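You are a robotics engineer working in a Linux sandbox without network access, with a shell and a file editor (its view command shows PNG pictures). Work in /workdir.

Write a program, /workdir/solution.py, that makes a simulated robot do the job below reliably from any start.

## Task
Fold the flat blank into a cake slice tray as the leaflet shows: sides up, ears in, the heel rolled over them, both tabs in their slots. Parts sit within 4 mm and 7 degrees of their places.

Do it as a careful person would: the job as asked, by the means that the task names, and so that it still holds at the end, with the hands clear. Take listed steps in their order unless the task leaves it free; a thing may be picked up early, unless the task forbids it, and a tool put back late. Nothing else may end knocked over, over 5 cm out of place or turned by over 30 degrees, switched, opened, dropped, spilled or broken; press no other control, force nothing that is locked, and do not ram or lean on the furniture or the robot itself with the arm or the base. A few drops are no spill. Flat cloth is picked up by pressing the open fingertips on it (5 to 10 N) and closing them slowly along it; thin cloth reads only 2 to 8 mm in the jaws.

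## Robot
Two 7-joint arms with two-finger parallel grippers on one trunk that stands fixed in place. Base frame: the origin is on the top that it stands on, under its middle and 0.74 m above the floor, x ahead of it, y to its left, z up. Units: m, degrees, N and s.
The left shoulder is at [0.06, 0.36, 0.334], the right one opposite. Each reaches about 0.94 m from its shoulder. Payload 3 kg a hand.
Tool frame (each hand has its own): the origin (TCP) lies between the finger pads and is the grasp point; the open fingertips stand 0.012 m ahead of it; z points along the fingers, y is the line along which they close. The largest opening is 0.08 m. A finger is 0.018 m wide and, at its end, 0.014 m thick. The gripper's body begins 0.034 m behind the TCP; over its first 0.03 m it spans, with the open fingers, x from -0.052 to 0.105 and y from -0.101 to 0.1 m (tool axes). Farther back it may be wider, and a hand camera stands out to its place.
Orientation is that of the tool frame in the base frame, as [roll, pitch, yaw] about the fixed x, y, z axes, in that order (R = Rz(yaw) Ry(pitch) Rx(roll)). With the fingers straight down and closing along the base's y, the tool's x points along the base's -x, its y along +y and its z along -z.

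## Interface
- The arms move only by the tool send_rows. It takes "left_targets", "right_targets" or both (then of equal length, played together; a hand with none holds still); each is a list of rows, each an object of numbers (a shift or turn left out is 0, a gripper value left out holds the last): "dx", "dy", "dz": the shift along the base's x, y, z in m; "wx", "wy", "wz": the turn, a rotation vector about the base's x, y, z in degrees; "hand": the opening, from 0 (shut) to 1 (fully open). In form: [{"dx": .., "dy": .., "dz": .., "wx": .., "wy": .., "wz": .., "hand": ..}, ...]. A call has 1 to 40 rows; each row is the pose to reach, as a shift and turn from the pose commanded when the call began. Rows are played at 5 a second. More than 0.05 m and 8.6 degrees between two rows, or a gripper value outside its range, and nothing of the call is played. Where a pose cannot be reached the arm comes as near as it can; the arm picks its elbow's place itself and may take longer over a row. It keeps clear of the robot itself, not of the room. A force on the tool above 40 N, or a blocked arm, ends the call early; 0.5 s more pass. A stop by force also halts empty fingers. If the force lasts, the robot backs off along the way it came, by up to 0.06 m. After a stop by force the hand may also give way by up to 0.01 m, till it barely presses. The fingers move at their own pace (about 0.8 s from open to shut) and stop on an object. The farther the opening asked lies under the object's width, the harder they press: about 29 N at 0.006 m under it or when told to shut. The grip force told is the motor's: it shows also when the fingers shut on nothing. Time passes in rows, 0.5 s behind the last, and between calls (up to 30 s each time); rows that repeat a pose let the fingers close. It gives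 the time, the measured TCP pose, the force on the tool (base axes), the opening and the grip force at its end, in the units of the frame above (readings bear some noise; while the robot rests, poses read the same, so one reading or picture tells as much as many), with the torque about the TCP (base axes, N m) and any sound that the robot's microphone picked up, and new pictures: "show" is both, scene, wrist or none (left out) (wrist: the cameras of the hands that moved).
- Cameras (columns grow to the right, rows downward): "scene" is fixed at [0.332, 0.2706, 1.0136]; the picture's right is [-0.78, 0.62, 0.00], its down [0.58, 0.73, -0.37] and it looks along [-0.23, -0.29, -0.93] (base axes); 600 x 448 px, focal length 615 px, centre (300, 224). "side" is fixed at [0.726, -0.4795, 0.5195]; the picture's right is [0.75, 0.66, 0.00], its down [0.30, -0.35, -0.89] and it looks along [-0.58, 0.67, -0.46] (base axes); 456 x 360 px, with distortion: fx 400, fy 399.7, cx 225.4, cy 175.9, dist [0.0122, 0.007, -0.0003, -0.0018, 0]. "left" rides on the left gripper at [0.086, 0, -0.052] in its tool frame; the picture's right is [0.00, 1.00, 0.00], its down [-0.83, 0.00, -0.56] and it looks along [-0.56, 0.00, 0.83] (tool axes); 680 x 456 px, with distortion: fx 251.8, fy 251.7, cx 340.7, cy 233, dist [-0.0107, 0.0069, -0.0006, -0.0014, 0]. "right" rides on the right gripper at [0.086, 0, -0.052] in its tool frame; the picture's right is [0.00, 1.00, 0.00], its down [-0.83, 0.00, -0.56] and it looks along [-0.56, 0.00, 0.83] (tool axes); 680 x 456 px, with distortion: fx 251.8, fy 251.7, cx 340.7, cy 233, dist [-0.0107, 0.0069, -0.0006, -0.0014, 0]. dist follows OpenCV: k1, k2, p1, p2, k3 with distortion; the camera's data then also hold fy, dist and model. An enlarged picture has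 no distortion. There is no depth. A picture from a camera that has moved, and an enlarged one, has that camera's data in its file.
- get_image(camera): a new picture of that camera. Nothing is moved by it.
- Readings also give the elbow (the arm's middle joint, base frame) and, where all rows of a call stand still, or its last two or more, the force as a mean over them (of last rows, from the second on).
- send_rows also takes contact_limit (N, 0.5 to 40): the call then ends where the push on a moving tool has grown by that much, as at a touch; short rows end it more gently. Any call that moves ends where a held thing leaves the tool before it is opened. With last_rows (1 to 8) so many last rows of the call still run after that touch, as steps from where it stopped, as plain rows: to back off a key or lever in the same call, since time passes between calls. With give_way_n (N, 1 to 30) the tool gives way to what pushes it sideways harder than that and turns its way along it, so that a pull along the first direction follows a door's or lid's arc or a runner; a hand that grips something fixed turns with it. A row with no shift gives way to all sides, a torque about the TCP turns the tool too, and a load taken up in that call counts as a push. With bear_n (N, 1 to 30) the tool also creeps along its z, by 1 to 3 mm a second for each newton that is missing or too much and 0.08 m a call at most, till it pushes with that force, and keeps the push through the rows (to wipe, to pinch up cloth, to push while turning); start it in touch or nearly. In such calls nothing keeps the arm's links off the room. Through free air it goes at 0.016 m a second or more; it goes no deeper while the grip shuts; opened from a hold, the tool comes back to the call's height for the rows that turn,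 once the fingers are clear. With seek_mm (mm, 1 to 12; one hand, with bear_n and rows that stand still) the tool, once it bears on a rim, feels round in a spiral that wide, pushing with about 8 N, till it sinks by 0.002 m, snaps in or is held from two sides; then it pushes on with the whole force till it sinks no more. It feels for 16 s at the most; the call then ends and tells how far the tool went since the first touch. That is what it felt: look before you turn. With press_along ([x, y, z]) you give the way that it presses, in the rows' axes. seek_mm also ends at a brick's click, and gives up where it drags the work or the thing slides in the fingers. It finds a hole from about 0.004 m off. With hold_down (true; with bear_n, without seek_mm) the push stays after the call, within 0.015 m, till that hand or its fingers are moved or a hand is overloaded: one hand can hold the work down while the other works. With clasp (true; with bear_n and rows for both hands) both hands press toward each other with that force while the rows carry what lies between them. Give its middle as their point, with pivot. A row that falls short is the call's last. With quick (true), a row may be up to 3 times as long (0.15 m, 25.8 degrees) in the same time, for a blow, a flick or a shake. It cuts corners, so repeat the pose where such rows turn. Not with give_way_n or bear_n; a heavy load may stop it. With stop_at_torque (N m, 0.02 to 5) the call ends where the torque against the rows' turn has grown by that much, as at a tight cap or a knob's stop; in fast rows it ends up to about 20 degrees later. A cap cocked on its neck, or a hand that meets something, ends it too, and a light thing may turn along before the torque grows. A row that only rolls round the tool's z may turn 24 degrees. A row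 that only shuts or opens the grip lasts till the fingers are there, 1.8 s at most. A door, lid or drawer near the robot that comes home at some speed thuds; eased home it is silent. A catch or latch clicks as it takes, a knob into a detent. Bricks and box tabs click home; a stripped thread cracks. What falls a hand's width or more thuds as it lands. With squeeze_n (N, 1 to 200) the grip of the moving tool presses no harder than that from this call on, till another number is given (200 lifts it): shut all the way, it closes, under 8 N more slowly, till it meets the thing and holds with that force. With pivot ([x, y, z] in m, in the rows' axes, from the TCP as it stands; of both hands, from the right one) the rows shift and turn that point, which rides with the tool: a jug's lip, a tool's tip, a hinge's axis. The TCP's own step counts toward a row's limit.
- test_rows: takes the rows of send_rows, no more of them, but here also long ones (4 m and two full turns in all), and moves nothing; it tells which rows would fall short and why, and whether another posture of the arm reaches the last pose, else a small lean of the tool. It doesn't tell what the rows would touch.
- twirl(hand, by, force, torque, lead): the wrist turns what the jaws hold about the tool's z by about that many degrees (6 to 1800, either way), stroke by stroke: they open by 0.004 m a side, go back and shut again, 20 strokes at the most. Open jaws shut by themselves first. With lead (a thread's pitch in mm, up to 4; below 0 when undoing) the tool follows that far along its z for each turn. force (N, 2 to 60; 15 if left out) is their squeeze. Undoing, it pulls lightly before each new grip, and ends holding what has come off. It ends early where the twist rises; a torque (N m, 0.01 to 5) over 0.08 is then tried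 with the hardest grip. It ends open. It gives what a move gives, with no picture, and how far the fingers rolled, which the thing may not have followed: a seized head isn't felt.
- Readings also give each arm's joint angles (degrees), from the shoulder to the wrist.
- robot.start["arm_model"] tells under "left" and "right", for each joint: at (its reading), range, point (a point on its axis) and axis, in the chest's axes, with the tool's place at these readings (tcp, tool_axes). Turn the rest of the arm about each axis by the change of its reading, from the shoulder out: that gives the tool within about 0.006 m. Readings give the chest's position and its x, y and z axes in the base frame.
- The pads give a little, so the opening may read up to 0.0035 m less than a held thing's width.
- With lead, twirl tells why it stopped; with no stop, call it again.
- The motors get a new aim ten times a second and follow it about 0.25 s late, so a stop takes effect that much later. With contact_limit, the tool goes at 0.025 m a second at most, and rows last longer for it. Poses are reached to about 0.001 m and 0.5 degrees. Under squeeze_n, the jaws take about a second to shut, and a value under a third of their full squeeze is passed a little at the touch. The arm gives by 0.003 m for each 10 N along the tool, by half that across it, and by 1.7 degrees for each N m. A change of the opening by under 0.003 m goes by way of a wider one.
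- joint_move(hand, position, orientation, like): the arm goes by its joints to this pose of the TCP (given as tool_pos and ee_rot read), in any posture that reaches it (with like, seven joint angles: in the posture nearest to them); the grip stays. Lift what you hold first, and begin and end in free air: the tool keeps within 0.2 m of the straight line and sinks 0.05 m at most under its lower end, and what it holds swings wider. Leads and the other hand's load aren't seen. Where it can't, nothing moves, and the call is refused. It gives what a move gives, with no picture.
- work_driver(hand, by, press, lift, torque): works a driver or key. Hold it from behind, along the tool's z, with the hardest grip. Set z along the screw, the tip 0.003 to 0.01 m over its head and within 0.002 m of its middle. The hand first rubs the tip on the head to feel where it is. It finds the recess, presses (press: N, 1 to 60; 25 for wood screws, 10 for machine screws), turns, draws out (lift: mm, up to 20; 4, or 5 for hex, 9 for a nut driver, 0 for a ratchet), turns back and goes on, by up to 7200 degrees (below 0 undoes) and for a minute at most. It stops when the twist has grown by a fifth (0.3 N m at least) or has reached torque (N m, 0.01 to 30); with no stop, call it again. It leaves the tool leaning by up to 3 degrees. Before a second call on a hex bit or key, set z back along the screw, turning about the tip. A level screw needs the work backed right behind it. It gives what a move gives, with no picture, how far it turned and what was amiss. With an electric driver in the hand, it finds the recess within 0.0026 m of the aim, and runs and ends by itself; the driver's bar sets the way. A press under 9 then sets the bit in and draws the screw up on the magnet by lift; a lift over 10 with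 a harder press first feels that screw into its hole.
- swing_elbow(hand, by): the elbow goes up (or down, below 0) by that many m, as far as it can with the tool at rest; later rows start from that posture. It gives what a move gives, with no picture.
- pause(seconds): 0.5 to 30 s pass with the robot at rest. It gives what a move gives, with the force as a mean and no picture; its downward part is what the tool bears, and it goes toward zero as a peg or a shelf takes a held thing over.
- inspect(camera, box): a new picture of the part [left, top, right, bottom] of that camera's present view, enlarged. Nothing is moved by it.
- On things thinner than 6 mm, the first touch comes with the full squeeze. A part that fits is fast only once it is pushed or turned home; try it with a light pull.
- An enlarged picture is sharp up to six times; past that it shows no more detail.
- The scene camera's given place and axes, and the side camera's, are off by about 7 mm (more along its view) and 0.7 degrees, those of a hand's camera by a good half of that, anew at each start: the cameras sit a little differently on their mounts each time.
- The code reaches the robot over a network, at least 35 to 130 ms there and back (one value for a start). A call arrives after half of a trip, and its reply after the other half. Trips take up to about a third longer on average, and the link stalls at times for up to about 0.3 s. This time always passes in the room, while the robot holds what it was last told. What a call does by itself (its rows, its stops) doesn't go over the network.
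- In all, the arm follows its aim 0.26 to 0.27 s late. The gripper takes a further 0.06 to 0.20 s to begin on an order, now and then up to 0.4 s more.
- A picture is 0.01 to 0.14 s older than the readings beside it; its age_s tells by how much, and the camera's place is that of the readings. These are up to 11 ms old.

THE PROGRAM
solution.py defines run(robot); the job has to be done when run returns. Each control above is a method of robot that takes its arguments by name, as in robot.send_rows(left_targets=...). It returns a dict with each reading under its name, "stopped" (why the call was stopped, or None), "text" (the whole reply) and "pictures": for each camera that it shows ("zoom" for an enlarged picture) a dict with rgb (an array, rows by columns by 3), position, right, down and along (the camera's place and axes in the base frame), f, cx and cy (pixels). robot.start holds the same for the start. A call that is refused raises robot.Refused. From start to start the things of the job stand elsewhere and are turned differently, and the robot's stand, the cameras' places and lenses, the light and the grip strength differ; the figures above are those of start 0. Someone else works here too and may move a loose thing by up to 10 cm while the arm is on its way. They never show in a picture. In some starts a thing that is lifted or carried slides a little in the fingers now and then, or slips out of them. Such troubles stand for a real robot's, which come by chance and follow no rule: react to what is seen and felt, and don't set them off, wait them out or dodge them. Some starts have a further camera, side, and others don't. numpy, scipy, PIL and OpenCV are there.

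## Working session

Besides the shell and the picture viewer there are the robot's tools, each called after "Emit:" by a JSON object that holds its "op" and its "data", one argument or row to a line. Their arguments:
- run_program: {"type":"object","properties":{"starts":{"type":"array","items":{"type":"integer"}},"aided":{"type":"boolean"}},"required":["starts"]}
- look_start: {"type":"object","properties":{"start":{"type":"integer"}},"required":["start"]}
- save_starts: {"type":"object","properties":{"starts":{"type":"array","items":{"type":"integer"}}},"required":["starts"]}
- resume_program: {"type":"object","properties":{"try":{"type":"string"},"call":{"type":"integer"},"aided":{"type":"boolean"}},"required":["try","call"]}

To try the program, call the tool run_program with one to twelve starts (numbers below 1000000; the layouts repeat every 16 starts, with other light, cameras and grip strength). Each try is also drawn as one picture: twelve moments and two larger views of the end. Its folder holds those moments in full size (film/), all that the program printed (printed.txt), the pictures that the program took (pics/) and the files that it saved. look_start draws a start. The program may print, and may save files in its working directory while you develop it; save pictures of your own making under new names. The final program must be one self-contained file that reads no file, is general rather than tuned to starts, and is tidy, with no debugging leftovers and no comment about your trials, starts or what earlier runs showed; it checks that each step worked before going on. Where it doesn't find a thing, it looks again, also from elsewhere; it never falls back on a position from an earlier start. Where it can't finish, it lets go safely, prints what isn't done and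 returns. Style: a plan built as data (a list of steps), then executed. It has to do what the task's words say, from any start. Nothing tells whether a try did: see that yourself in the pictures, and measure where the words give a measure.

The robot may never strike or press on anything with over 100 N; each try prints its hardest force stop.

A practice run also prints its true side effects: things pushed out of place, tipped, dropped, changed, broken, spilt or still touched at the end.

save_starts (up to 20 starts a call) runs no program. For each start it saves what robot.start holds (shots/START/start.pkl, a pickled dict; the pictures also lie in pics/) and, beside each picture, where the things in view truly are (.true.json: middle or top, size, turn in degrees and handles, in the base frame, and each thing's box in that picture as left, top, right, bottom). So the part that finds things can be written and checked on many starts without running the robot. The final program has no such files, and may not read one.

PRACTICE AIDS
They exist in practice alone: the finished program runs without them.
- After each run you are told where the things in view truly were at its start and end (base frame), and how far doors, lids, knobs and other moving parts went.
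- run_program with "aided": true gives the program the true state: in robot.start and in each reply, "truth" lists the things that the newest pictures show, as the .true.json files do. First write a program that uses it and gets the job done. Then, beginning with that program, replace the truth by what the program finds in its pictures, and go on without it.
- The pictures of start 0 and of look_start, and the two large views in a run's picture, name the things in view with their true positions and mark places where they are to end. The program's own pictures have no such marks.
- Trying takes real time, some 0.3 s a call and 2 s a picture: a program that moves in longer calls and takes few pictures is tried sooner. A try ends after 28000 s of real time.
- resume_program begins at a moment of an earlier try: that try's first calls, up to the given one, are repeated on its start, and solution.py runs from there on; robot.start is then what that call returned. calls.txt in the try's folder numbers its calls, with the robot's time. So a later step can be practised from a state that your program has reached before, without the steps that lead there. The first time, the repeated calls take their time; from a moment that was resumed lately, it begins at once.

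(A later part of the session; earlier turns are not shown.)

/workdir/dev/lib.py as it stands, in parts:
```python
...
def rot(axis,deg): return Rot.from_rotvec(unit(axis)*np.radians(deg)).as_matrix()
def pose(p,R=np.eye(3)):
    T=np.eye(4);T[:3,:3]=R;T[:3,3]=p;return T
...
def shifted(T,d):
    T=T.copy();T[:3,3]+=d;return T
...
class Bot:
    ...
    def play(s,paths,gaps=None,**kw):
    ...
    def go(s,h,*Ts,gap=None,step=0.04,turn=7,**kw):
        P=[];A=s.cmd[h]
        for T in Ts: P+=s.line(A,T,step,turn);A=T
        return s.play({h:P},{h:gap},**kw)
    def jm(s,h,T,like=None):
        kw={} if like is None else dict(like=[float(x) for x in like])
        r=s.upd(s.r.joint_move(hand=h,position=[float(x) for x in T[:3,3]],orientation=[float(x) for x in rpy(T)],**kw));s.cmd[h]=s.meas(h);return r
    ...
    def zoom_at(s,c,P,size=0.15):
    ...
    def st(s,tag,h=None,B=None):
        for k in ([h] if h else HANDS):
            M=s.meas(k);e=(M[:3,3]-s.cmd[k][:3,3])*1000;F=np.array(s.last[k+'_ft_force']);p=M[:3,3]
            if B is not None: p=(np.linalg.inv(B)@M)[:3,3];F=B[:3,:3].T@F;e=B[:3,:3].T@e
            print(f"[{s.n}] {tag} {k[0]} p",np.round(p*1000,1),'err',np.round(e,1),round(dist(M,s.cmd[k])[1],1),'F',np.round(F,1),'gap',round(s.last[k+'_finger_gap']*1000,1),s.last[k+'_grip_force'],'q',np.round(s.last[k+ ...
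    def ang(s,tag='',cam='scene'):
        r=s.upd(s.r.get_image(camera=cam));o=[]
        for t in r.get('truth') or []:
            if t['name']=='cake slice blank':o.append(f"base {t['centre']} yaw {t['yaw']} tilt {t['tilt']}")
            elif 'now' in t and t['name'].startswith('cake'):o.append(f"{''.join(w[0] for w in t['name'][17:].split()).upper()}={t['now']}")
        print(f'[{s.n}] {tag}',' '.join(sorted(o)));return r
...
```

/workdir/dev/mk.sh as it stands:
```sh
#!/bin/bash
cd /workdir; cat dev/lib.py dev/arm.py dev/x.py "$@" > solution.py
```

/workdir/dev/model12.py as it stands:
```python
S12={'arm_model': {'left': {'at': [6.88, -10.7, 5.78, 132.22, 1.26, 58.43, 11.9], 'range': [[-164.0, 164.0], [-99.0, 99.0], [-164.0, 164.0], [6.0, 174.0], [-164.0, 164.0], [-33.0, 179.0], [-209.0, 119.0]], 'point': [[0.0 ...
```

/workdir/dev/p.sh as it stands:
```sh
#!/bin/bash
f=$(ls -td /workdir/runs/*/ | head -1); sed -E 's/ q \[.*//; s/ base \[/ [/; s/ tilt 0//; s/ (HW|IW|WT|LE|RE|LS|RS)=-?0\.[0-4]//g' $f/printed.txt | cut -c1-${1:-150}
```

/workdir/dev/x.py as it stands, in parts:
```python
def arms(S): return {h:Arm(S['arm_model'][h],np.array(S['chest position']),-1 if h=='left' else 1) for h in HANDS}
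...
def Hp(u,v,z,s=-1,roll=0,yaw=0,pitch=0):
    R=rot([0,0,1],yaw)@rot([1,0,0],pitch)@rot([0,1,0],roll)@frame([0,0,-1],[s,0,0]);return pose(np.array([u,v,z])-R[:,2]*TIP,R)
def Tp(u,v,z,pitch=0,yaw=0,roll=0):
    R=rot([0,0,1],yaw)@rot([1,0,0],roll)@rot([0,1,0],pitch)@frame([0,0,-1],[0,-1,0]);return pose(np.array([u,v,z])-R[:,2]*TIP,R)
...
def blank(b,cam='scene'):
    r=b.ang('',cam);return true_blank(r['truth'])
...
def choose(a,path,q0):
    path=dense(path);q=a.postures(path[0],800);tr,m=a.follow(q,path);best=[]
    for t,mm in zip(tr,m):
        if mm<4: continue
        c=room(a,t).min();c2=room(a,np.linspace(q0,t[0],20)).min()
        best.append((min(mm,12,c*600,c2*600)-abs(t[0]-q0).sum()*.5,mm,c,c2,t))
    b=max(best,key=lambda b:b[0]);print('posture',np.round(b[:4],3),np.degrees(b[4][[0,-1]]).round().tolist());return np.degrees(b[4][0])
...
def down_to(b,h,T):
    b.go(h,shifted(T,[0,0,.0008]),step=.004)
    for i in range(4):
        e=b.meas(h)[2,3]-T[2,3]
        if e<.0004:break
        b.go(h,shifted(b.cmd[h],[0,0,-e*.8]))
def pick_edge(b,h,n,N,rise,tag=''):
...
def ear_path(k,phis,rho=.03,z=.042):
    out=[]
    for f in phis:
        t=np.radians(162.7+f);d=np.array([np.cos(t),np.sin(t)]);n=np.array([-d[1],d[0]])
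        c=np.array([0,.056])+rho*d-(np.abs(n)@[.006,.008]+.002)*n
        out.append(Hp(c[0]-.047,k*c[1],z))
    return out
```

Emit:
{"op": "resume_program", "data": {
  "try": "026_start12",
  "call": 55,
  "aided": true
}}

```text
start 12: the program ran to its end; ended at 123 s after 25 calls; force stops 0; side effects: slice right side is still touched; slice left side is still touched; picture: runs/027_start12/film.png
truly, at the start (base frame, m): cake slice blank middle [0.219, 0.007, 0.001], turned -61.0 degrees; leaflet middle [0.525, -0.005, 0.133], turned -90.0 degrees
truly, at the end (base frame, m): cake slice blank middle [0.308, 0.114, 0.001], turned -23.0 degrees; cake slice blank left side middle [0.283, 0.126, 0.031], turned to 91.9 degrees (shut 90.0, open 0.0); cake slice blank right side middle [0.335, 0.104, 0.031], turned to 89.9 degrees (shut 90.0, open 0.0); cake slice blank right ear middle [0.304, 0.016, 0.03], turned to 89.0 degrees (shut 107.0, open 0.0); cake slice blank wall top middle [0.25, -0.024, 0.001], turned to -0.1 degrees (shut 90.0, open 0.0); cake slice blank inner wall middle [0.238, -0.051, 0.001], turned to 0.1 degrees (shut 90.0, open 0.0); cake slice blank heel wall middle [0.263, 0.006, 0.001], turned to -0.0 degrees (shut 90.0, open 0.0); cake slice blank left ear middle [0.242, 0.043, 0.029], turned to 91.3 degrees (shut 107.0, open 0.0); leaflet middle [0.525, -0.005, 0.133], turned -90.0 degrees
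truly, parts that move: cake slice blank heel wall turns from 90 (shut) to 0 (open) degrees: -0 at the start, -0.1 to -0 on the way, -0 at the end; cake slice blank wall top turns from 90 (shut) to 0 (open) degrees: -0 at the start, -0.1 to -0 on the way, -0.1 at the end; cake slice blank left ear turns from 107 (shut) to 0 (open) degrees: 0 at the start, 0 to 172 on the way, 91.3 at the end; cake slice blank right ear turns from 107 (shut) to 0 (open) degrees: 0 at the start, 0 to 171.6 on the way, 89 at the end; cake slice blank right side turns from 90 (shut) to 0 (open) degrees: 80 at the start, 79.9 to 90.4 on the way, 89.9 at the end; cake slice blank left side turns from 90 (shut) to 0 (open) degrees: 81.5 at the start, 81.2 to 91.9 on the way, 91.9 at the end; cake slice blank inner wall turns from 90 (shut) to 0 (open) degrees: 0.1 at the start, 0.1 to 0.1 on the way, 0.1 at the end
[0.  2.8 0.9] 0.4 F [-0.1 -0.8 -0.5] gap 80.1 0.0 q [ -2  32  61 152 -69  30 -38]
[5] ear l p [154.2  -2.1  26.6] err [ 0.2 -1.4  0.2] 0.8 F [-0.8 -3.6 10. ] gap 23.3 5.6 q [ 27  15   0 164 -23   0 -60]
[5] ear r p [-78.6  50.7  53.7] err [-0.   1.4 -0.5] 0.3 F [-1.5  0.9  0.5] gap 80.0 0.1 q [ -8  30  60 154 -70  28 -43]
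[6]  HW=-0.0 IW=0.1 LE=31.8 LS=91.6 RE=0.0 RS=90.2 WT=-0.1 base [0.314, 0.115, 0.001] yaw -19.0 tilt 0
[7] ear l p [154.3  -2.2  26.6] err [ 0.4 -1.5  0.2] 0.7 F [ 1.8 -4.2  9.7] gap 23.1 4.9 q [ 27  15   1 164 -23   0 -60]
[7] ear r p [-56.3  27.1  53.8] err [ 0.3  0.7 -0.4] 0.4 F [-2.9  0.5 -0.6] gap 79.6 0.1 q [ -8  32  59 150 -68  30 -48]
[8]  HW=-0.0 IW=0.1 LE=104.0 LS=91.6 RE=0.0 RS=90.1 WT=-0.1 base [0.315, 0.114, 0.001] yaw -18.0 tilt 0
[9] ear l p [154.2  -0.8  26.4] err [ 0.3 -0.1  0. ] 0.3 F [ 2.8  2.  17.4] gap 23.0 4.7 q [ 27  15   0 164 -23   0 -61]
[9] ear r p [-28.9  30.2  53.9] err [-0.9  0.3 -0.3] 0.5 F [-2.8 -1.5  0.4] gap 79.5 0.1 q [ -5  35  58 146 -66  32 -48]
[10]  HW=-0.0 IW=0.1 LE=172.0 LS=91.8 RE=0.0 RS=89.9 WT=-0.1 base [0.311, 0.115, 0.001] yaw -20.0 tilt 0
[13]  HW=-0.0 IW=0.1 LE=91.4 LS=91.8 RE=0.0 RS=90.0 WT=-0.1 base [0.312, 0.114, 0.001] yaw -20.0 tilt 0
[14] ear r p [-65.4 -82.4  56. ] err [ 0.5 -0.2  1.8] 0.4 F [ 0.2 -0.5  0.3] gap 80.1 0.0 q [-23  33  59 148 -66  31 -64]
[15] ear l p [153.3  -0.4  26.6] err [-0.6  0.3  0.2] 0.3 F [-0.2  0.3 12.2] gap 22.9 8.3 q [ 28  15   0 165 -23   0 -60]
[15] ear r p [-77.9 -49.4  53.8] err [ 0.7 -0.  -0.4] 0.5 F [-0.2 -1.2  0.8] gap 80.0 0.1 q [-21  31  59 151 -68  29 -59]
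[16]  HW=-0.1 IW=0.1 LE=91.3 LS=91.9 RE=46.8 RS=89.9 WT=-0.1 base [0.309, 0.115, 0.001] yaw -22.0 tilt 0
[17] ear l p [153.6  -0.3  26.5] err [-0.4  0.4  0.1] 0.6 F [-0.   3.2 23.3] gap 22.6 7.6 q [ 27  15   0 165 -23   0 -60]
[17] ear r p [-56.9 -26.1  54. ] err [-0.4  0.3 -0.2] 0.4 F [-0.9  0.1  0.8] gap 80.0 0.1 q [-15  33  59 149 -68  31 -55]
[18]  HW=-0.0 IW=0.1 LE=91.3 LS=91.8 RE=104.5 RS=89.9 WT=-0.1 base [0.308, 0.115, 0.001] yaw -23.0 tilt 0
[19] ear l p [154.2  -1.2  26.6] err [ 0.2 -0.5  0.2] 0.5 F [ 0.3 -1.1  9.2] gap 22.4 7.0 q [ 27  15   0 164 -23   0 -60]
[19] ear r p [-28.5 -29.8  53.4] err [-0.5  0.1 -0.8] 0.3 F [-0.4  0.6 -1.2] gap 80.1 0.1 q [-12  36  58 144 -66  33 -56]
[20]  HW=-0.1 IW=0.1 LE=91.3 LS=91.9 RE=171.5 RS=89.9 WT=-0.1 base [0.308, 0.115, 0.001] yaw -23.0 tilt 0
[23]  HW=-0.0 IW=0.1 LE=91.3 LS=91.9 RE=89.0 RS=89.9 WT=-0.1 base [0.308, 0.115, 0.001] yaw -23.0 tilt 0
```

```bash
cd /workdir; python3 dev/m.py last 4 400 -10:
```

```text
/workdir/runs/027_start12 ['079_right.png', '081_right.png', '083_right.png', '087_right.png', '091_right.png', '093_right.png', '095_right.png', '099_right.png', '100_scene.png', '101_zoom.png']
```

View /workdir/view/a.png

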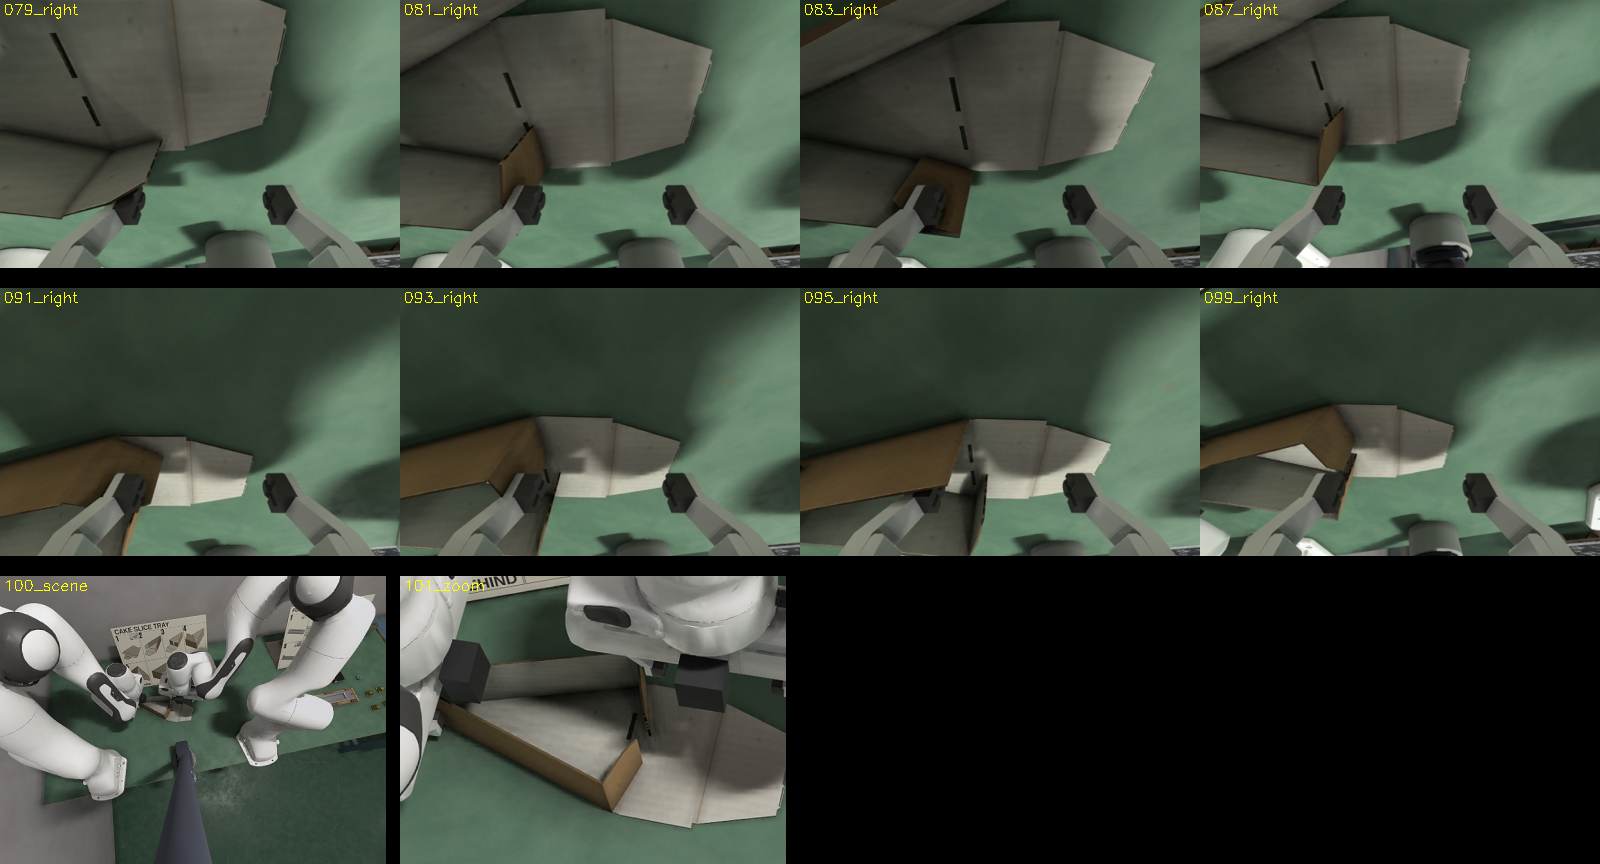

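```bash
cd /workdir
tail -4 runs/027*/calls.txt
cat > dev/e13.py <<'EOF'
def jaws(f1,f2,z,v=0,**k): return Hp((f1+f2)/2,v,z,**k),f1-f2
def run(robot):
    b=Bot(robot);H,T='right','left'
    B=blank(b,'right');U=B[:3,0]
    b.go(T,B@Tp(.156,0,.018),gap=.028);b.go(T,B@Tp(.167,0,.018));b.play({T:[b.cmd[T]]*6},{T:0},squeeze_n=10);b.go(T,B@Tp(.167,0,.0125),step=.002);b.st('grip',T,B)
    B=blank(b,'right');U=B[:3,0]
    C=lambda u,z,v=.012:B@Hp(u-.014,v,z)
    b.go(H,C(-.13,.08),C(-.13,.006),gap=0);down_to(b,H,C(-.13,.0005));b.st('down',H,B)
    kw=dict(bear_n=2,press_along=[float(x) for x in U])
    b.play({H:[b.cmd[H]]*8},**kw);b.st('touch',H,B);b.ang('','right')
    ts=np.radians(np.linspace(0,36,41))
    for i in range(0,40,10):
        D=b.cmd[H];t0=ts[i]
        b.play({H:[shifted(D,-U*.125*(np.cos(t)-np.cos(t0))+[0,0,.125*(np.sin(t)-np.sin(t0))]) for t in ts[i+1:i+11]]},**kw);b.st('lift',H,B);b.ang('','right')
    for w in((-.065,.085,.006),(-.04,.093,0),(-.02,.095,0),(0,.095,0),(.015,.095,0)):
        b.go(H,C(*w),step=.004);b.st('push',H,B);b.ang('','right')
    b.zoom_at('scene',B@[.03,0,0.03,1],.3)
EOF
dev/mk.sh dev/e13.py
```

```text
77 122.3 s send_rows
78 122.4 s get_image
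79 122.5 s get_image
80 122.6 s inspect
```

Emit:
{"op": "resume_program", "data": {
  "try": "027_start12",
  "call": 78,
  "aided": true
}}

```text
start 12: the program ran to its end; ended at 156 s after 32 calls; force stops 0; side effects: slice right side is still touched; slice left side is still touched; picture: runs/028_start12/film.png
truly, at the start (base frame, m): cake slice blank middle [0.219, 0.007, 0.001], turned -61.0 degrees; leaflet middle [0.525, -0.005, 0.133], turned -90.0 degrees
truly, at the end (base frame, m): cake slice blank middle [0.311, 0.125, 0.001], turned -24.0 degrees; cake slice blank right side middle [0.338, 0.114, 0.031], turned to 90.0 degrees (shut 90.0, open 0.0); cake slice blank left side middle [0.286, 0.137, 0.031], turned to 91.7 degrees (shut 90.0, open 0.0); cake slice blank left ear middle [0.244, 0.054, 0.029], turned to 91.3 degrees (shut 107.0, open 0.0); cake slice blank right ear middle [0.306, 0.026, 0.03], turned to 89.0 degrees (shut 107.0, open 0.0); cake slice blank heel wall middle [0.264, 0.017, 0.001], turned to -0.1 degrees (shut 90.0, open 0.0); cake slice blank wall top middle [0.251, -0.013, 0.001], turned to -0.1 degrees (shut 90.0, open 0.0); cake slice blank inner wall middle [0.239, -0.04, 0.001], turned to 0.1 degrees (shut 90.0, open 0.0); leaflet middle [0.525, -0.005, 0.133], turned -90.0 degrees
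truly, parts that move: cake slice blank right side turns from 90 (shut) to 0 (open) degrees: 90.1 at the start, 86 to 90.2 on the way, 90 at the end; cake slice blank left side turns from 90 (shut) to 0 (open) degrees: 91.6 at the start, 91 to 91.9 on the way, 91.7 at the end; cake slice blank right ear turns from 107 (shut) to 0 (open) degrees: 0 at the start, 0 to 171.6 on the way, 89 at the end; cake slice blank left ear turns from 107 (shut) to 0 (open) degrees: 0 at the start, 0 to 172 on the way, 91.3 at the end; cake slice blank wall top turns from 90 (shut) to 0 (open) degrees: -0.1 at the start, -0.1 to -0.1 on the way, -0.1 at the end; cake slice blank heel wall turns from 90 (shut) to 0 (open) degrees: 0 at the start, -0.1 to 0 on the way, -0.1 at the end; cake slice blank inner wall turns from 90 (shut) to 0 (open) degrees: 0.1 at the start, 0.1 to 0.1 on the way, 0.1 at the end
  15   0 165 -25   0 -63]
[6]  HW=-0.0 IW=0.1 LE=91.3 LS=91.9 RE=89.0 RS=89.9 WT=-0.1 base [0.31, 0.126, 0.001] yaw -24.0 tilt 0
[10] down r p [-144.    11.8   12.4] err [ 0.  -0.2  2.1] 0.1 F [-1.3 -0.8 -0.2] gap 0.2 33.8 q [ 21  23  24 158 -81   9 -32]
[11] touch r p [-139.4   11.6   12.3] err [0. 0. 0.] 0.0 F [-0.1 -0.1 -0.6] gap 0.2 33.7 q [ 21  23  24 157 -80   9 -33]
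[12]  HW=-0.1 IW=0.1 LE=91.3 LS=91.8 RE=89.0 RS=90.0 WT=-0.1 base [0.311, 0.126, 0.001] yaw -23.0 tilt 0
[13] lift r p [-132.7   11.7   31.9] err [0. 0. 0.] 0.0 F [ 0.2 -0.2 -0.3] gap 0.2 34.0 q [ 16  19  31 160 -67  10 -44]
[14]  HW=-0.1 IW=0.1 LE=91.3 LS=91.8 RE=89.0 RS=90.0 WT=-0.1 base [0.311, 0.125, 0.001] yaw -23.0 tilt 0
[15] lift r p [-121.5   12.    51.1] err [0. 0. 0.] 0.0 F [ 0.  -0.5 -0.9] gap 0.2 33.9 q [  9  15  40 161 -54  12 -55]
[16]  HW=-0.1 IW=0.1 LE=91.3 LS=91.7 RE=89.0 RS=90.0 WT=-0.1 base [0.311, 0.125, 0.001] yaw -23.0 tilt 0
[17] lift r p [-108.4   11.7   69.5] err [0. 0. 0.] 0.0 F [ 0.1  0.4 -0.2] gap 0.2 33.9 q [  1  12  52 162 -41  14 -64]
[18]  HW=-0.1 IW=0.1 LE=91.3 LS=91.7 RE=89.0 RS=90.0 WT=-0.1 base [0.311, 0.125, 0.001] yaw -23.0 tilt 0
[19] lift r p [-92.5  11.1  85.7] err [0. 0. 0.] 0.0 F [-0.3 -0.5  0.7] gap 0.2 34.2 q [ -7  10  62 160 -31  17 -71]
[20]  HW=-0.1 IW=0.1 LE=91.3 LS=91.7 RE=89.0 RS=90.1 WT=-0.1 base [0.311, 0.125, 0.001] yaw -23.0 tilt 0
[21] push r p [-79.1   6.7  97.8] err [-0.1  0.7  0.6] 0.2 F [1. 0. 0.] gap 0.2 33.3 q [-12   9  68 159 -26  20 -75]
[22]  HW=-0.1 IW=0.1 LE=91.3 LS=91.6 RE=89.0 RS=90.1 WT=-0.1 base [0.311, 0.125, 0.001] yaw -23.0 tilt 0
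[23] push r p [-53.6   1.1 105.9] err [0.4 1.1 0.7] 0.1 F [0.1 0.5 0.2] gap 0.2 33.8 q [ -9  12  65 154 -28  23 -74]
[24]  HW=-0.1 IW=0.1 LE=91.3 LS=91.6 RE=89.0 RS=90.1 WT=-0.1 base [0.311, 0.125, 0.001] yaw -24.0 tilt 0
[25] push r p [-34.6   0.5 107.7] err [-0.6  0.5  0.5] 0.1 F [-0.9 -0.4 -0.3] gap 0.2 34.2 q [ -5  14  61 150 -30  26 -72]
[26]  HW=-0.1 IW=0.1 LE=91.3 LS=91.6 RE=89.0 RS=90.1 WT=-0.1 base [0.311, 0.125, 0.001] yaw -24.0 tilt 0
[27] push r p [-12.6   0.8 107.3] err [1.4 0.8 0.1] 0.2 F [-0.7  0.6 -0.1] gap 0.2 33.7 q [  0  18  57 146 -33  28 -70]
[28]  HW=-0.1 IW=0.1 LE=91.3 LS=91.7 RE=89.0 RS=90.1 WT=-0.1 base [0.311, 0.125, 0.001] yaw -24.0 tilt 0
[29] push r p [  1.    0.5 107.5] err [0.  0.5 0.3] 0.1 F [-0.  -1.2 -0.2] gap 0.2 33.7 q [  2  20  55 143 -35  29 -69]
[30]  HW=-0.1 IW=0.1 LE=91.3 LS=91.7 RE=89.0 RS=90.0 WT=-0.1 base [0.311, 0.125, 0.001] yaw -24.0 tilt 0
```

```bash
cd /workdir; dev/p.sh | head -8; python3 dev/m.py last 4 400 -12:
```

```text
[1]  LE=91.3 LS=91.9 RE=89.0 RS=89.9 [0.308, 0.115, 0.001] yaw -23.0
[5] grip l p [166.3   2.   26.4] err [-0.7  2.   1.7] 0.2 F [-1.3  4.  22.1] gap 22.4 8.5
[6]  LE=91.3 LS=91.9 RE=89.0 RS=89.9 [0.31, 0.126, 0.001] yaw -24.0
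[10] down r p [-144.    11.8   12.4] err [ 0.  -0.2  2.1] 0.1 F [-1.3 -0.8 -0.2] gap 0.2 33.8
[11] touch r p [-139.4   11.6   12.3] err [0. 0. 0.] 0.0 F [-0.1 -0.1 -0.6] gap 0.2 33.7
[12]  LE=91.3 LS=91.8 RE=89.0 RS=90.0 [0.311, 0.126, 0.001] yaw -23.0
[13] lift r p [-132.7   11.7   31.9] err [0. 0. 0.] 0.0 F [ 0.2 -0.2 -0.3] gap 0.2 34.0
[14]  LE=91.3 LS=91.8 RE=89.0 RS=90.0 [0.311, 0.125, 0.001] yaw -23.0
/workdir/runs/028_start12 ['114_right.png', '117_right.png', '119_right.png', '121_right.png', '124_right.png', '126_right.png', '128_right.png', '130_right.png', '132_right.png', '135_right.png', '136_scene.png', '137_zoom.png']
```

View /workdir/view/a.png

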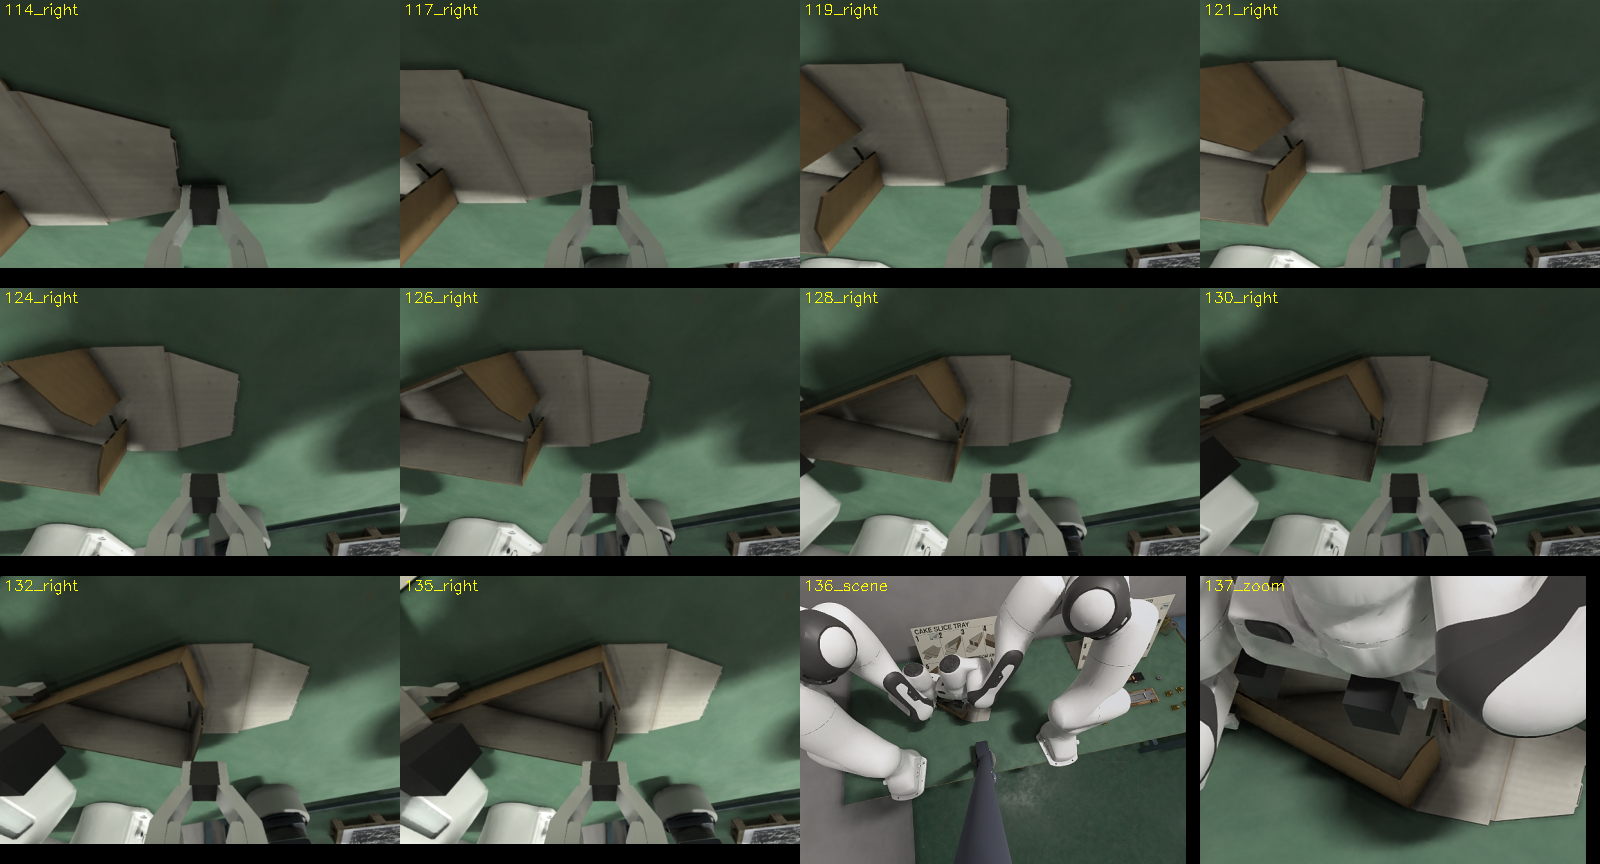

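```bash
cd /workdir; python3 - <<'EOF'
s=open('dev/e13.py').read()
s=s.replace("b.go(T,B@Tp(.156,0,.018),gap=.028);b.go(T,B@Tp(.167,0,.018));b.play({T:[b.cmd[T]]*6},{T:0},squeeze_n=10);b.go(T,B@Tp(.167,0,.0125),step=.002);b.st('grip',T,B)",
"b.play({T:[b.cmd[T]]*3},{T:.032});b.go(T,B@Tp(.156,0,.022));b.go(T,B@Tp(.166,0,.022),B@Tp(.166,0,.018));b.play({T:[b.cmd[T]]*6},{T:0},squeeze_n=10);b.go(T,B@Tp(.166,0,.0135),step=.002);b.st('grip',T,B)")
s=s.replace("kw=dict(bear_n=2,","kw=dict(bear_n=3,")
s=s.replace("b.play({H:[b.cmd[H]]*8},**kw);b.st('touch',H,B);b.ang('','right')","""for i in range(4):
        b.play({H:[b.cmd[H]]*8},**kw);b.st('touch',H,B)
        if -np.dot(b.last[H+'_ft_force'],U)>1.5:break
    b.ang('','right')""")
open('dev/e13.py','w').write(s)
EOF
dev/mk.sh dev/e13.py
```

```text
(no output)
```

Emit:
{"op": "resume_program", "data": {
  "try": "027_start12",
  "call": 78,
  "aided": true
}}

```text
start 12: the program ran to its end; ended at 163 s after 35 calls; force stops 0; side effects: slice right side is still touched; slice left side is still touched; picture: runs/029_start12/film.png
truly, at the start (base frame, m): cake slice blank middle [0.219, 0.007, 0.001], turned -61.0 degrees; leaflet middle [0.525, -0.005, 0.133], turned -90.0 degrees
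truly, at the end (base frame, m): cake slice blank middle [0.311, 0.124, 0.001], turned -24.0 degrees; cake slice blank left side middle [0.284, 0.138, 0.031], turned to 85.7 degrees (shut 90.0, open 0.0); cake slice blank right side middle [0.34, 0.113, 0.031], turned to 86.6 degrees (shut 90.0, open 0.0); cake slice blank right ear middle [0.306, 0.026, 0.031], turned to 89.0 degrees (shut 107.0, open 0.0); cake slice blank left ear middle [0.241, 0.056, 0.032], turned to 91.3 degrees (shut 107.0, open 0.0); cake slice blank heel wall middle [0.263, 0.017, 0.001], turned to -0.1 degrees (shut 90.0, open 0.0); cake slice blank wall top middle [0.25, -0.013, 0.001], turned to 0.4 degrees (shut 90.0, open 0.0); cake slice blank inner wall middle [0.237, -0.04, 0.002], turned to 0.5 degrees (shut 90.0, open 0.0); leaflet middle [0.525, -0.005, 0.133], turned -90.0 degrees
truly, parts that move: cake slice blank left side turns from 90 (shut) to 0 (open) degrees: 91.9 at the start, 79.3 to 91.9 on the way, 85.7 at the end; cake slice blank right side turns from 90 (shut) to 0 (open) degrees: 89.9 at the start, 84.4 to 90 on the way, 86.6 at the end; cake slice blank right ear turns from 107 (shut) to 0 (open) degrees: 89 at the start, 89 to 89 on the way, 89 at the end; cake slice blank wall top turns from 90 (shut) to 0 (open) degrees: -0.1 at the start, -0.1 to 4.2 on the way, 0.4 at the end; cake slice blank inner wall turns from 90 (shut) to 0 (open) degrees: 0.1 at the start, 0.1 to 4 on the way, 0.5 at the end; cake slice blank heel wall turns from 90 (shut) to 0 (open) degrees: -0 at the start, -0.1 to 4.7 on the way, -0.1 at the end; cake slice blank left ear turns from 107 (shut) to 0 (open) degrees: 91.3 at the start, 91.3 to 91.3 on the way, 91.3 at the end
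23 158 -80   8 -33]
[12] touch r p [-138.    11.8   12.4] err [0. 0. 0.] 0.0 F [-1.2  0.3 -0.4] gap 0.0 34.3 q [ 22  23  23 157 -78   9 -35]
[13] touch r p [-137.8   12.1   12.4] err [0. 0. 0.] 0.0 F [-0.9  0.  -0.1] gap 0.0 34.8 q [ 22  23  23 157 -78   9 -35]
[14] touch r p [-137.6   12.2   12.4] err [0. 0. 0.] 0.0 F [-3.4 -0.7 -0.4] gap 0.0 33.7 q [ 22  23  23 157 -78   9 -35]
[15]  HW=-0.0 IW=0.1 LE=91.3 LS=84.4 RE=89.0 RS=86.3 WT=-0.1 base [0.311, 0.125, 0.001] yaw -24.0 tilt 0
[16] lift r p [-136.    12.3   31.5] err [0. 0. 0.] 0.0 F [-2.5  0.2 -0.1] gap 0.0 34.1 q [ 17  18  29 160 -67   9 -45]
[17]  HW=4.7 IW=4.0 LE=91.3 LS=84.5 RE=89.0 RS=86.3 WT=4.2 base [0.311, 0.125, 0.001] yaw -24.0 tilt 0
[18] lift r p [-127.3   12.    51. ] err [0. 0. 0.] 0.0 F [0.3 0.7 0.6] gap 0.0 33.9 q [  9  14  40 163 -53  11 -56]
[19]  HW=-0.1 IW=0.5 LE=91.3 LS=84.5 RE=89.0 RS=86.3 WT=0.4 base [0.311, 0.124, 0.001] yaw -24.0 tilt 0
[20] lift r p [-111.    11.7   68.9] err [0. 0. 0.] 0.0 F [1. 0. 0.] gap 0.0 33.5 q [  0  11  52 162 -39  14 -66]
[21]  HW=-0.1 IW=0.5 LE=91.3 LS=84.5 RE=89.0 RS=86.4 WT=0.4 base [0.311, 0.124, 0.001] yaw -24.0 tilt 0
[22] lift r p [-92.   12.2  86.1] err [0. 0. 0.] 0.0 F [0.1 0.5 0. ] gap 0.0 34.0 q [ -7  10  62 161 -29  17 -73]
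[23]  HW=-0.1 IW=0.5 LE=91.3 LS=84.6 RE=89.0 RS=86.4 WT=0.4 base [0.311, 0.124, 0.001] yaw -24.0 tilt 0
[24] push r p [-79.6   5.5  96.5] err [-0.6 -0.5 -0.7] 0.3 F [-0.2  0.4 -0.5] gap 0.0 33.6 q [-11   9  67 159 -26  19 -76]
[25]  HW=-0.1 IW=0.5 LE=91.3 LS=84.6 RE=89.0 RS=86.4 WT=0.4 base [0.311, 0.124, 0.001] yaw -24.0 tilt 0
[26] push r p [-54.4  -0.8 104.6] err [-0.4 -0.8 -0.6] 0.2 F [-0.1  0.1 -0.3] gap 0.0 34.0 q [ -8  11  64 154 -27  23 -75]
[27]  HW=-0.1 IW=0.5 LE=91.3 LS=85.3 RE=89.0 RS=86.2 WT=0.4 base [0.311, 0.124, 0.001] yaw -24.0 tilt 0
[28] push r p [-34.    0.2 107. ] err [ 0.   0.2 -0.2] 0.2 F [ 0.3 -0.7  0.3] gap 0.0 33.8 q [ -4  14  60 150 -30  25 -73]
[29]  HW=-0.1 IW=0.5 LE=91.3 LS=85.5 RE=89.0 RS=86.4 WT=0.4 base [0.311, 0.124, 0.001] yaw -24.0 tilt 0
[30] push r p [-14.9  -0.9 107. ] err [-0.9 -0.9 -0.2] 0.2 F [0.5 0.1 0.3] gap 0.0 34.0 q [  0  17  57 147 -33  27 -71]
[31]  HW=-0.1 IW=0.5 LE=91.3 LS=85.6 RE=89.0 RS=86.5 WT=0.4 base [0.311, 0.124, 0.001] yaw -24.0 tilt 0
[32] push r p [  1.3  -0.6 106.1] err [ 0.3 -0.6 -1.1] 0.2 F [-0.1 -0.5 -0.3] gap 0.0 33.9 q [  3  20  54 144 -35  29 -69]
[33]  HW=-0.1 IW=0.5 LE=91.3 LS=85.7 RE=89.0 RS=86.6 WT=0.4 base [0.311, 0.124, 0.001] yaw -24.0 tilt 0
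```

```bash
cd /workdir; dev/p.sh | head -12; python3 dev/m.py last 4 400 -12:
```

```text
[1]  LE=91.3 LS=91.9 RE=89.0 RS=89.9 [0.308, 0.115, 0.001] yaw -23.0
[6] grip l p [166.6   0.3  26.3] err [0.6 0.3 0.6] 0.4 F [-0.2 -0.4 17.3] gap 27.1 7.8
[7]  LE=91.3 LS=83.8 RE=89.0 RS=86.3 [0.311, 0.124, 0.001] yaw -24.0
[11] down r p [-142.7   12.1   12.3] err [1.3 0.1 1.5] 0.3 F [ 0.3 -0.1 -0.2] gap 0.0 34.2
[12] touch r p [-138.    11.8   12.4] err [0. 0. 0.] 0.0 F [-1.2  0.3 -0.4] gap 0.0 34.3
[13] touch r p [-137.8   12.1   12.4] err [0. 0. 0.] 0.0 F [-0.9  0.  -0.1] gap 0.0 34.8
[14] touch r p [-137.6   12.2   12.4] err [0. 0. 0.] 0.0 F [-3.4 -0.7 -0.4] gap 0.0 33.7
[15]  LE=91.3 LS=84.4 RE=89.0 RS=86.3 [0.311, 0.125, 0.001] yaw -24.0
[16] lift r p [-136.    12.3   31.5] err [0. 0. 0.] 0.0 F [-2.5  0.2 -0.1] gap 0.0 34.1
[17]  HW=4.7 IW=4.0 LE=91.3 LS=84.5 RE=89.0 RS=86.3 WT=4.2 [0.311, 0.125, 0.001] yaw -24.0
[18] lift r p [-127.3   12.    51. ] err [0. 0. 0.] 0.0 F [0.3 0.7 0.6] gap 0.0 33.9
[19]  IW=0.5 LE=91.3 LS=84.5 RE=89.0 RS=86.3 [0.311, 0.124, 0.001] yaw -24.0
/workdir/runs/029_start12 ['118_right.png', '121_right.png', '123_right.png', '125_right.png', '128_right.png', '130_right.png', '132_right.png', '134_right.png', '136_right.png', '139_right.png', '140_scene.png', '141_zoom.png']
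```

View /workdir/view/a.png

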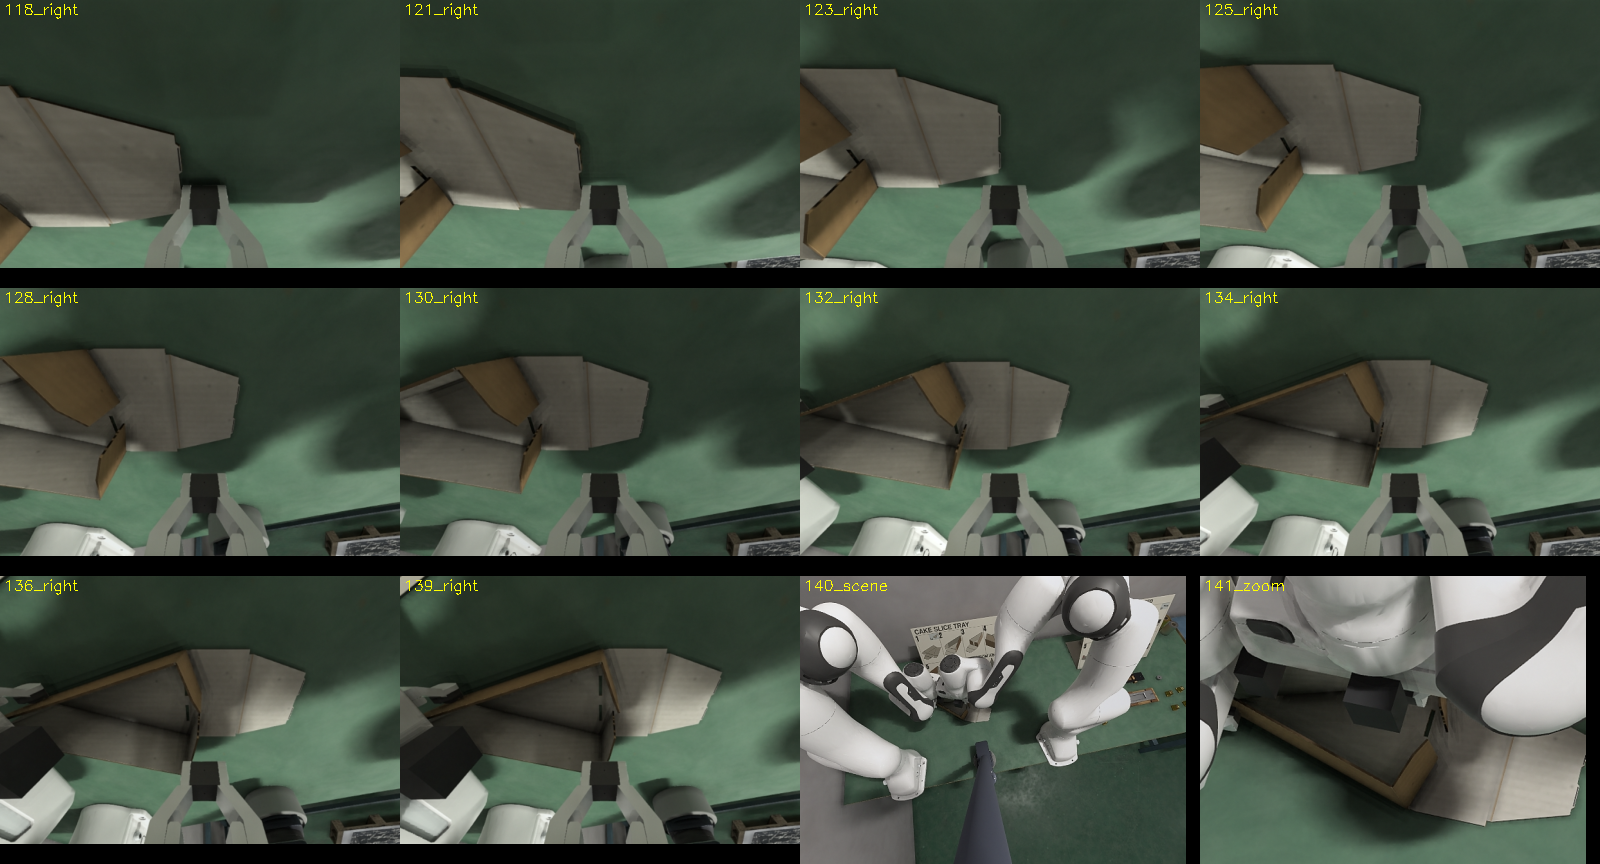

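```bash
cd /workdir
cat > dev/e14.py <<'EOF'
def run(robot):
    b=Bot(robot);H,T='right','left';A=arms(S12)
    B=blank(b,'left');G=pose([.28,.035,0],rot([0,0,1],70))
    b.go(T,B@Tp(.165,0,.0195),step=.008)
    b.play({T:[b.cmd[T]]*6},{T:0},squeeze_n=10);b.st('grip',T,B);B=blank(b,'left')
    b.go(H,shifted(b.cmd[H],[0,0,.1]))
    M=np.linalg.inv(B)@b.cmd[T]
    b.go(T,G@M,step=.015,turn=3);b.st('carried',T,G)
    for i in range(8):
        b.go(T,shifted(b.cmd[T],[0,0,-.0015]));b.st('press',T,G)
        if b.last[T+'_ft_force'][2]>14:break
    B=blank(b,'left');print(np.linalg.inv(G)@B)
    keys=[G@Hp(*k) for k in((-.05,0,.12),(-.075,.085,.04),(-.02,.02,.04),(-.075,-.085,.04),(-.02,-.02,.04),(-.145,0,.03),(-.145,0,0),(-.1,0,.08),(-.03,0,.09),(0,0,.065),(.003,0,.016))]
    q=choose(A[H],keys,np.radians(b.last[H+'_joint angles']))
    b.jm(H,keys[0],q)
    for k in(1,-1):
        P=[B@p for p in ear_path(k,np.arange(-15,172,6))]
        b.go(H,shifted(P[0],[0,0,.035]),P[0])
        b.play({H:P});b.st('ear',None,B);b.ang('','right')
        b.play({H:P[:14:-2]});b.go(H,shifted(b.cmd[H],[0,0,.035]));B=blank(b,'right')
    U=B[:3,0]
    C=lambda u,z,v=.012:B@Hp(u-.014,v,z)
    b.go(H,C(-.128,.08),C(-.128,.006),gap=0);down_to(b,H,C(-.128,.0005));b.st('down',H,B)
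    kw=dict(bear_n=4,press_along=[float(x) for x in U])
    for i in range(4):
        b.play({H:[b.cmd[H]]*8},**kw);b.st('touch',H,B)
        if -np.dot(b.last[H+'_ft_force'],U)>2:break
    b.ang('','right')
    ts=np.radians(np.linspace(0,42,41));r=.07
    for i in range(0,40,20):
        D=b.cmd[H];t0=ts[i]
        b.play({H:[shifted(D,-U*r*(np.cos(t)-np.cos(t0))+[0,0,r*(np.sin(t)-np.sin(t0))]) for t in ts[i+1:i+21]]},**kw);b.st('lift',H,B);b.ang('','right')
    for w in((-.085,.06,.012),(-.065,.078,.006),(-.04,.09,0),(-.02,.095,0),(0,.095,0),(.015,.095,0)):
        b.go(H,C(*w),step=.004);b.st('push',H,B);b.ang('','right')
    b.zoom_at('scene',B@[.03,0,0.03,1],.3)
EOF
dev/mk.sh dev/model12.py dev/e14.py
```

```text
(no output)
```

Emit:
{"op": "resume_program", "data": {
  "try": "025_start12",
  "call": 41,
  "aided": true
}}

```text
start 12: the program ran to its end; ended at 152 s after 50 calls; force stops 0; side effects: slice right side is still touched; slice left side is still touched; picture: runs/030_start12/film.png
truly, at the start (base frame, m): cake slice blank middle [0.219, 0.007, 0.001], turned -61.0 degrees; leaflet middle [0.525, -0.005, 0.133], turned -90.0 degrees
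truly, at the end (base frame, m): cake slice blank middle [0.31, 0.113, 0.001], turned -22.0 degrees; cake slice blank left side middle [0.284, 0.125, 0.031], turned to 91.0 degrees (shut 90.0, open 0.0); cake slice blank right side middle [0.337, 0.104, 0.031], turned to 90.6 degrees (shut 90.0, open 0.0); cake slice blank left ear middle [0.245, 0.04, 0.03], turned to 91.4 degrees (shut 107.0, open 0.0); cake slice blank right ear middle [0.308, 0.016, 0.03], turned to 90.7 degrees (shut 107.0, open 0.0); cake slice blank heel wall middle [0.267, 0.004, 0.002], turned to 0.8 degrees (shut 90.0, open 0.0); cake slice blank wall top middle [0.255, -0.026, 0.003], turned to 21.6 degrees (shut 90.0, open 0.0); cake slice blank inner wall middle [0.245, -0.051, 0.016], turned to 2.5 degrees (shut 90.0, open 0.0); leaflet middle [0.525, -0.005, 0.133], turned -90.0 degrees
truly, parts that move: cake slice blank left side turns from 90 (shut) to 0 (open) degrees: -0 at the start, -0 to 113 on the way, 91 at the end; cake slice blank right side turns from 90 (shut) to 0 (open) degrees: -0 at the start, -0 to 112.1 on the way, 90.6 at the end; cake slice blank left ear turns from 107 (shut) to 0 (open) degrees: -0 at the start, -0 to 172 on the way, 91.4 at the end; cake slice blank heel wall turns from 90 (shut) to 0 (open) degrees: -0 at the start, -0.2 to 4.5 on the way, 0.8 at the end; cake slice blank right ear turns from 107 (shut) to 0 (open) degrees: -0 at the start, -0 to 172 on the way, 90.7 at the end; cake slice blank wall top turns from 90 (shut) to 0 (open) degrees: -0 at the start, -0.1 to 50.5 on the way, 21.6 at the end; cake slice blank inner wall turns from 90 (shut) to 0 (open) degrees: -0 at the start, -0 to 17 on the way, 2.5 at the end
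0 165 -22  -1 -61]
[23] ear r p [-26.8 -30.8  53.6] err [-1.4  1.3 -0.6] 0.4 F [-1.9  0.9  0. ] gap 79.7 0.0 q [-12  36  58 144 -66  33 -57]
[24]  HW=-0.2 IW=0.1 LE=91.4 LS=91.6 RE=172.0 RS=90.2 WT=-0.1 base [0.31, 0.115, 0.001] yaw -22.0 tilt 0
[27]  HW=-0.1 IW=0.1 LE=91.4 LS=91.4 RE=90.8 RS=90.3 WT=-0.1 base [0.309, 0.114, 0.001] yaw -22.0 tilt 0
[30] down r p [-142.9   12.2   12.8] err [-0.9  0.2  0.1] 0.5 F [-1.6  0.4  0.5] gap 0.1 33.8 q [ 64  18 -10 167 -26  -6 -78]
[31] touch r p [-137.8   11.5   12.6] err [0. 0. 0.] 0.0 F [-3.2 -0.2  1. ] gap 0.1 34.0 q [ 62  18  -9 166 -26  -5 -78]
[32]  HW=-0.1 IW=0.1 LE=91.4 LS=91.3 RE=90.8 RS=90.4 WT=-0.1 base [0.31, 0.114, 0.001] yaw -22.0 tilt 0
[33] lift r p [-133.8   12.    37.9] err [0. 0. 0.] 0.0 F [-2.9  0.1 -0.7] gap 0.1 33.7 q [ 54  11   0 168 -26   1 -79]
[34]  HW=3.1 IW=8.4 LE=91.4 LS=91.2 RE=90.8 RS=90.5 WT=8.7 base [0.31, 0.114, 0.001] yaw -22.0 tilt 0
[35] lift r p [-122.6   12.5   59.7] err [0. 0. 0.] 0.0 F [-2.9 -1.2  0.5] gap 0.1 33.7 q [ 44   6  13 168 -17   6 -85]
[36]  HW=4.5 IW=15.3 LE=91.4 LS=90.9 RE=90.7 RS=90.7 WT=21.1 base [0.31, 0.114, 0.001] yaw -22.0 tilt 0
[37] push r p [-99.1  11.6  72.7] err [-0.1 -0.4  0.5] 0.2 F [-1.5  1.6  0.7] gap 0.1 33.4 q [ 40   5  19 164  -8  10 -91]
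[38]  HW=-0.1 IW=16.9 LE=91.4 LS=91.1 RE=90.7 RS=90.6 WT=50.5 base [0.31, 0.114, 0.001] yaw -22.0 tilt 0
[39] push r p [-79.    6.3  90.3] err [0.  0.3 0.1] 0.2 F [-0.6 -0.7 -0.3] gap 0.1 34.0 q [ 39   3  20 162  -4  15 -95]
[40]  HW=0.8 IW=2.5 LE=91.4 LS=91.0 RE=90.7 RS=90.6 WT=21.6 base [0.31, 0.114, 0.001] yaw -22.0 tilt 0
[41] push r p [-53.4  -1.  102.3] err [ 0.6 -1.   0.1] 0.2 F [-0.4  0.6  0.4] gap 0.1 33.9 q [ 39   4  20 157  -4  19 -95]
[42]  HW=0.8 IW=2.5 LE=91.4 LS=91.0 RE=90.7 RS=90.6 WT=21.6 base [0.31, 0.113, 0.001] yaw -22.0 tilt 0
[43] push r p [-34.9  -0.1 106.7] err [-0.9 -0.1 -0.5] 0.1 F [ 0.5 -0.9 -0.3] gap 0.1 33.5 q [ 39   5  20 154  -5  21 -94]
[44]  HW=0.8 IW=2.5 LE=91.4 LS=91.0 RE=90.7 RS=90.6 WT=21.6 base [0.31, 0.113, 0.001] yaw -22.0 tilt 0
[45] push r p [-13.9   0.4 107.3] err [0.1 0.4 0.1] 0.2 F [-0.2 -0.2  0.3] gap 0.1 34.1 q [ 40   8  20 150  -7  23 -92]
[46]  HW=0.8 IW=2.5 LE=91.4 LS=91.0 RE=90.7 RS=90.6 WT=21.6 base [0.31, 0.113, 0.001] yaw -22.0 tilt 0
[47] push r p [  0.6  -0.6 107.3] err [-0.4 -0.6  0.1] 0.1 F [ 0.1  0.9 -0.6] gap 0.1 33.8 q [ 40  10  20 147  -8  24 -91]
[48]  HW=0.8 IW=2.5 LE=91.4 LS=91.0 RE=90.7 RS=90.6 WT=21.6 base [0.31, 0.113, 0.001] yaw -22.0 tilt 0
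```

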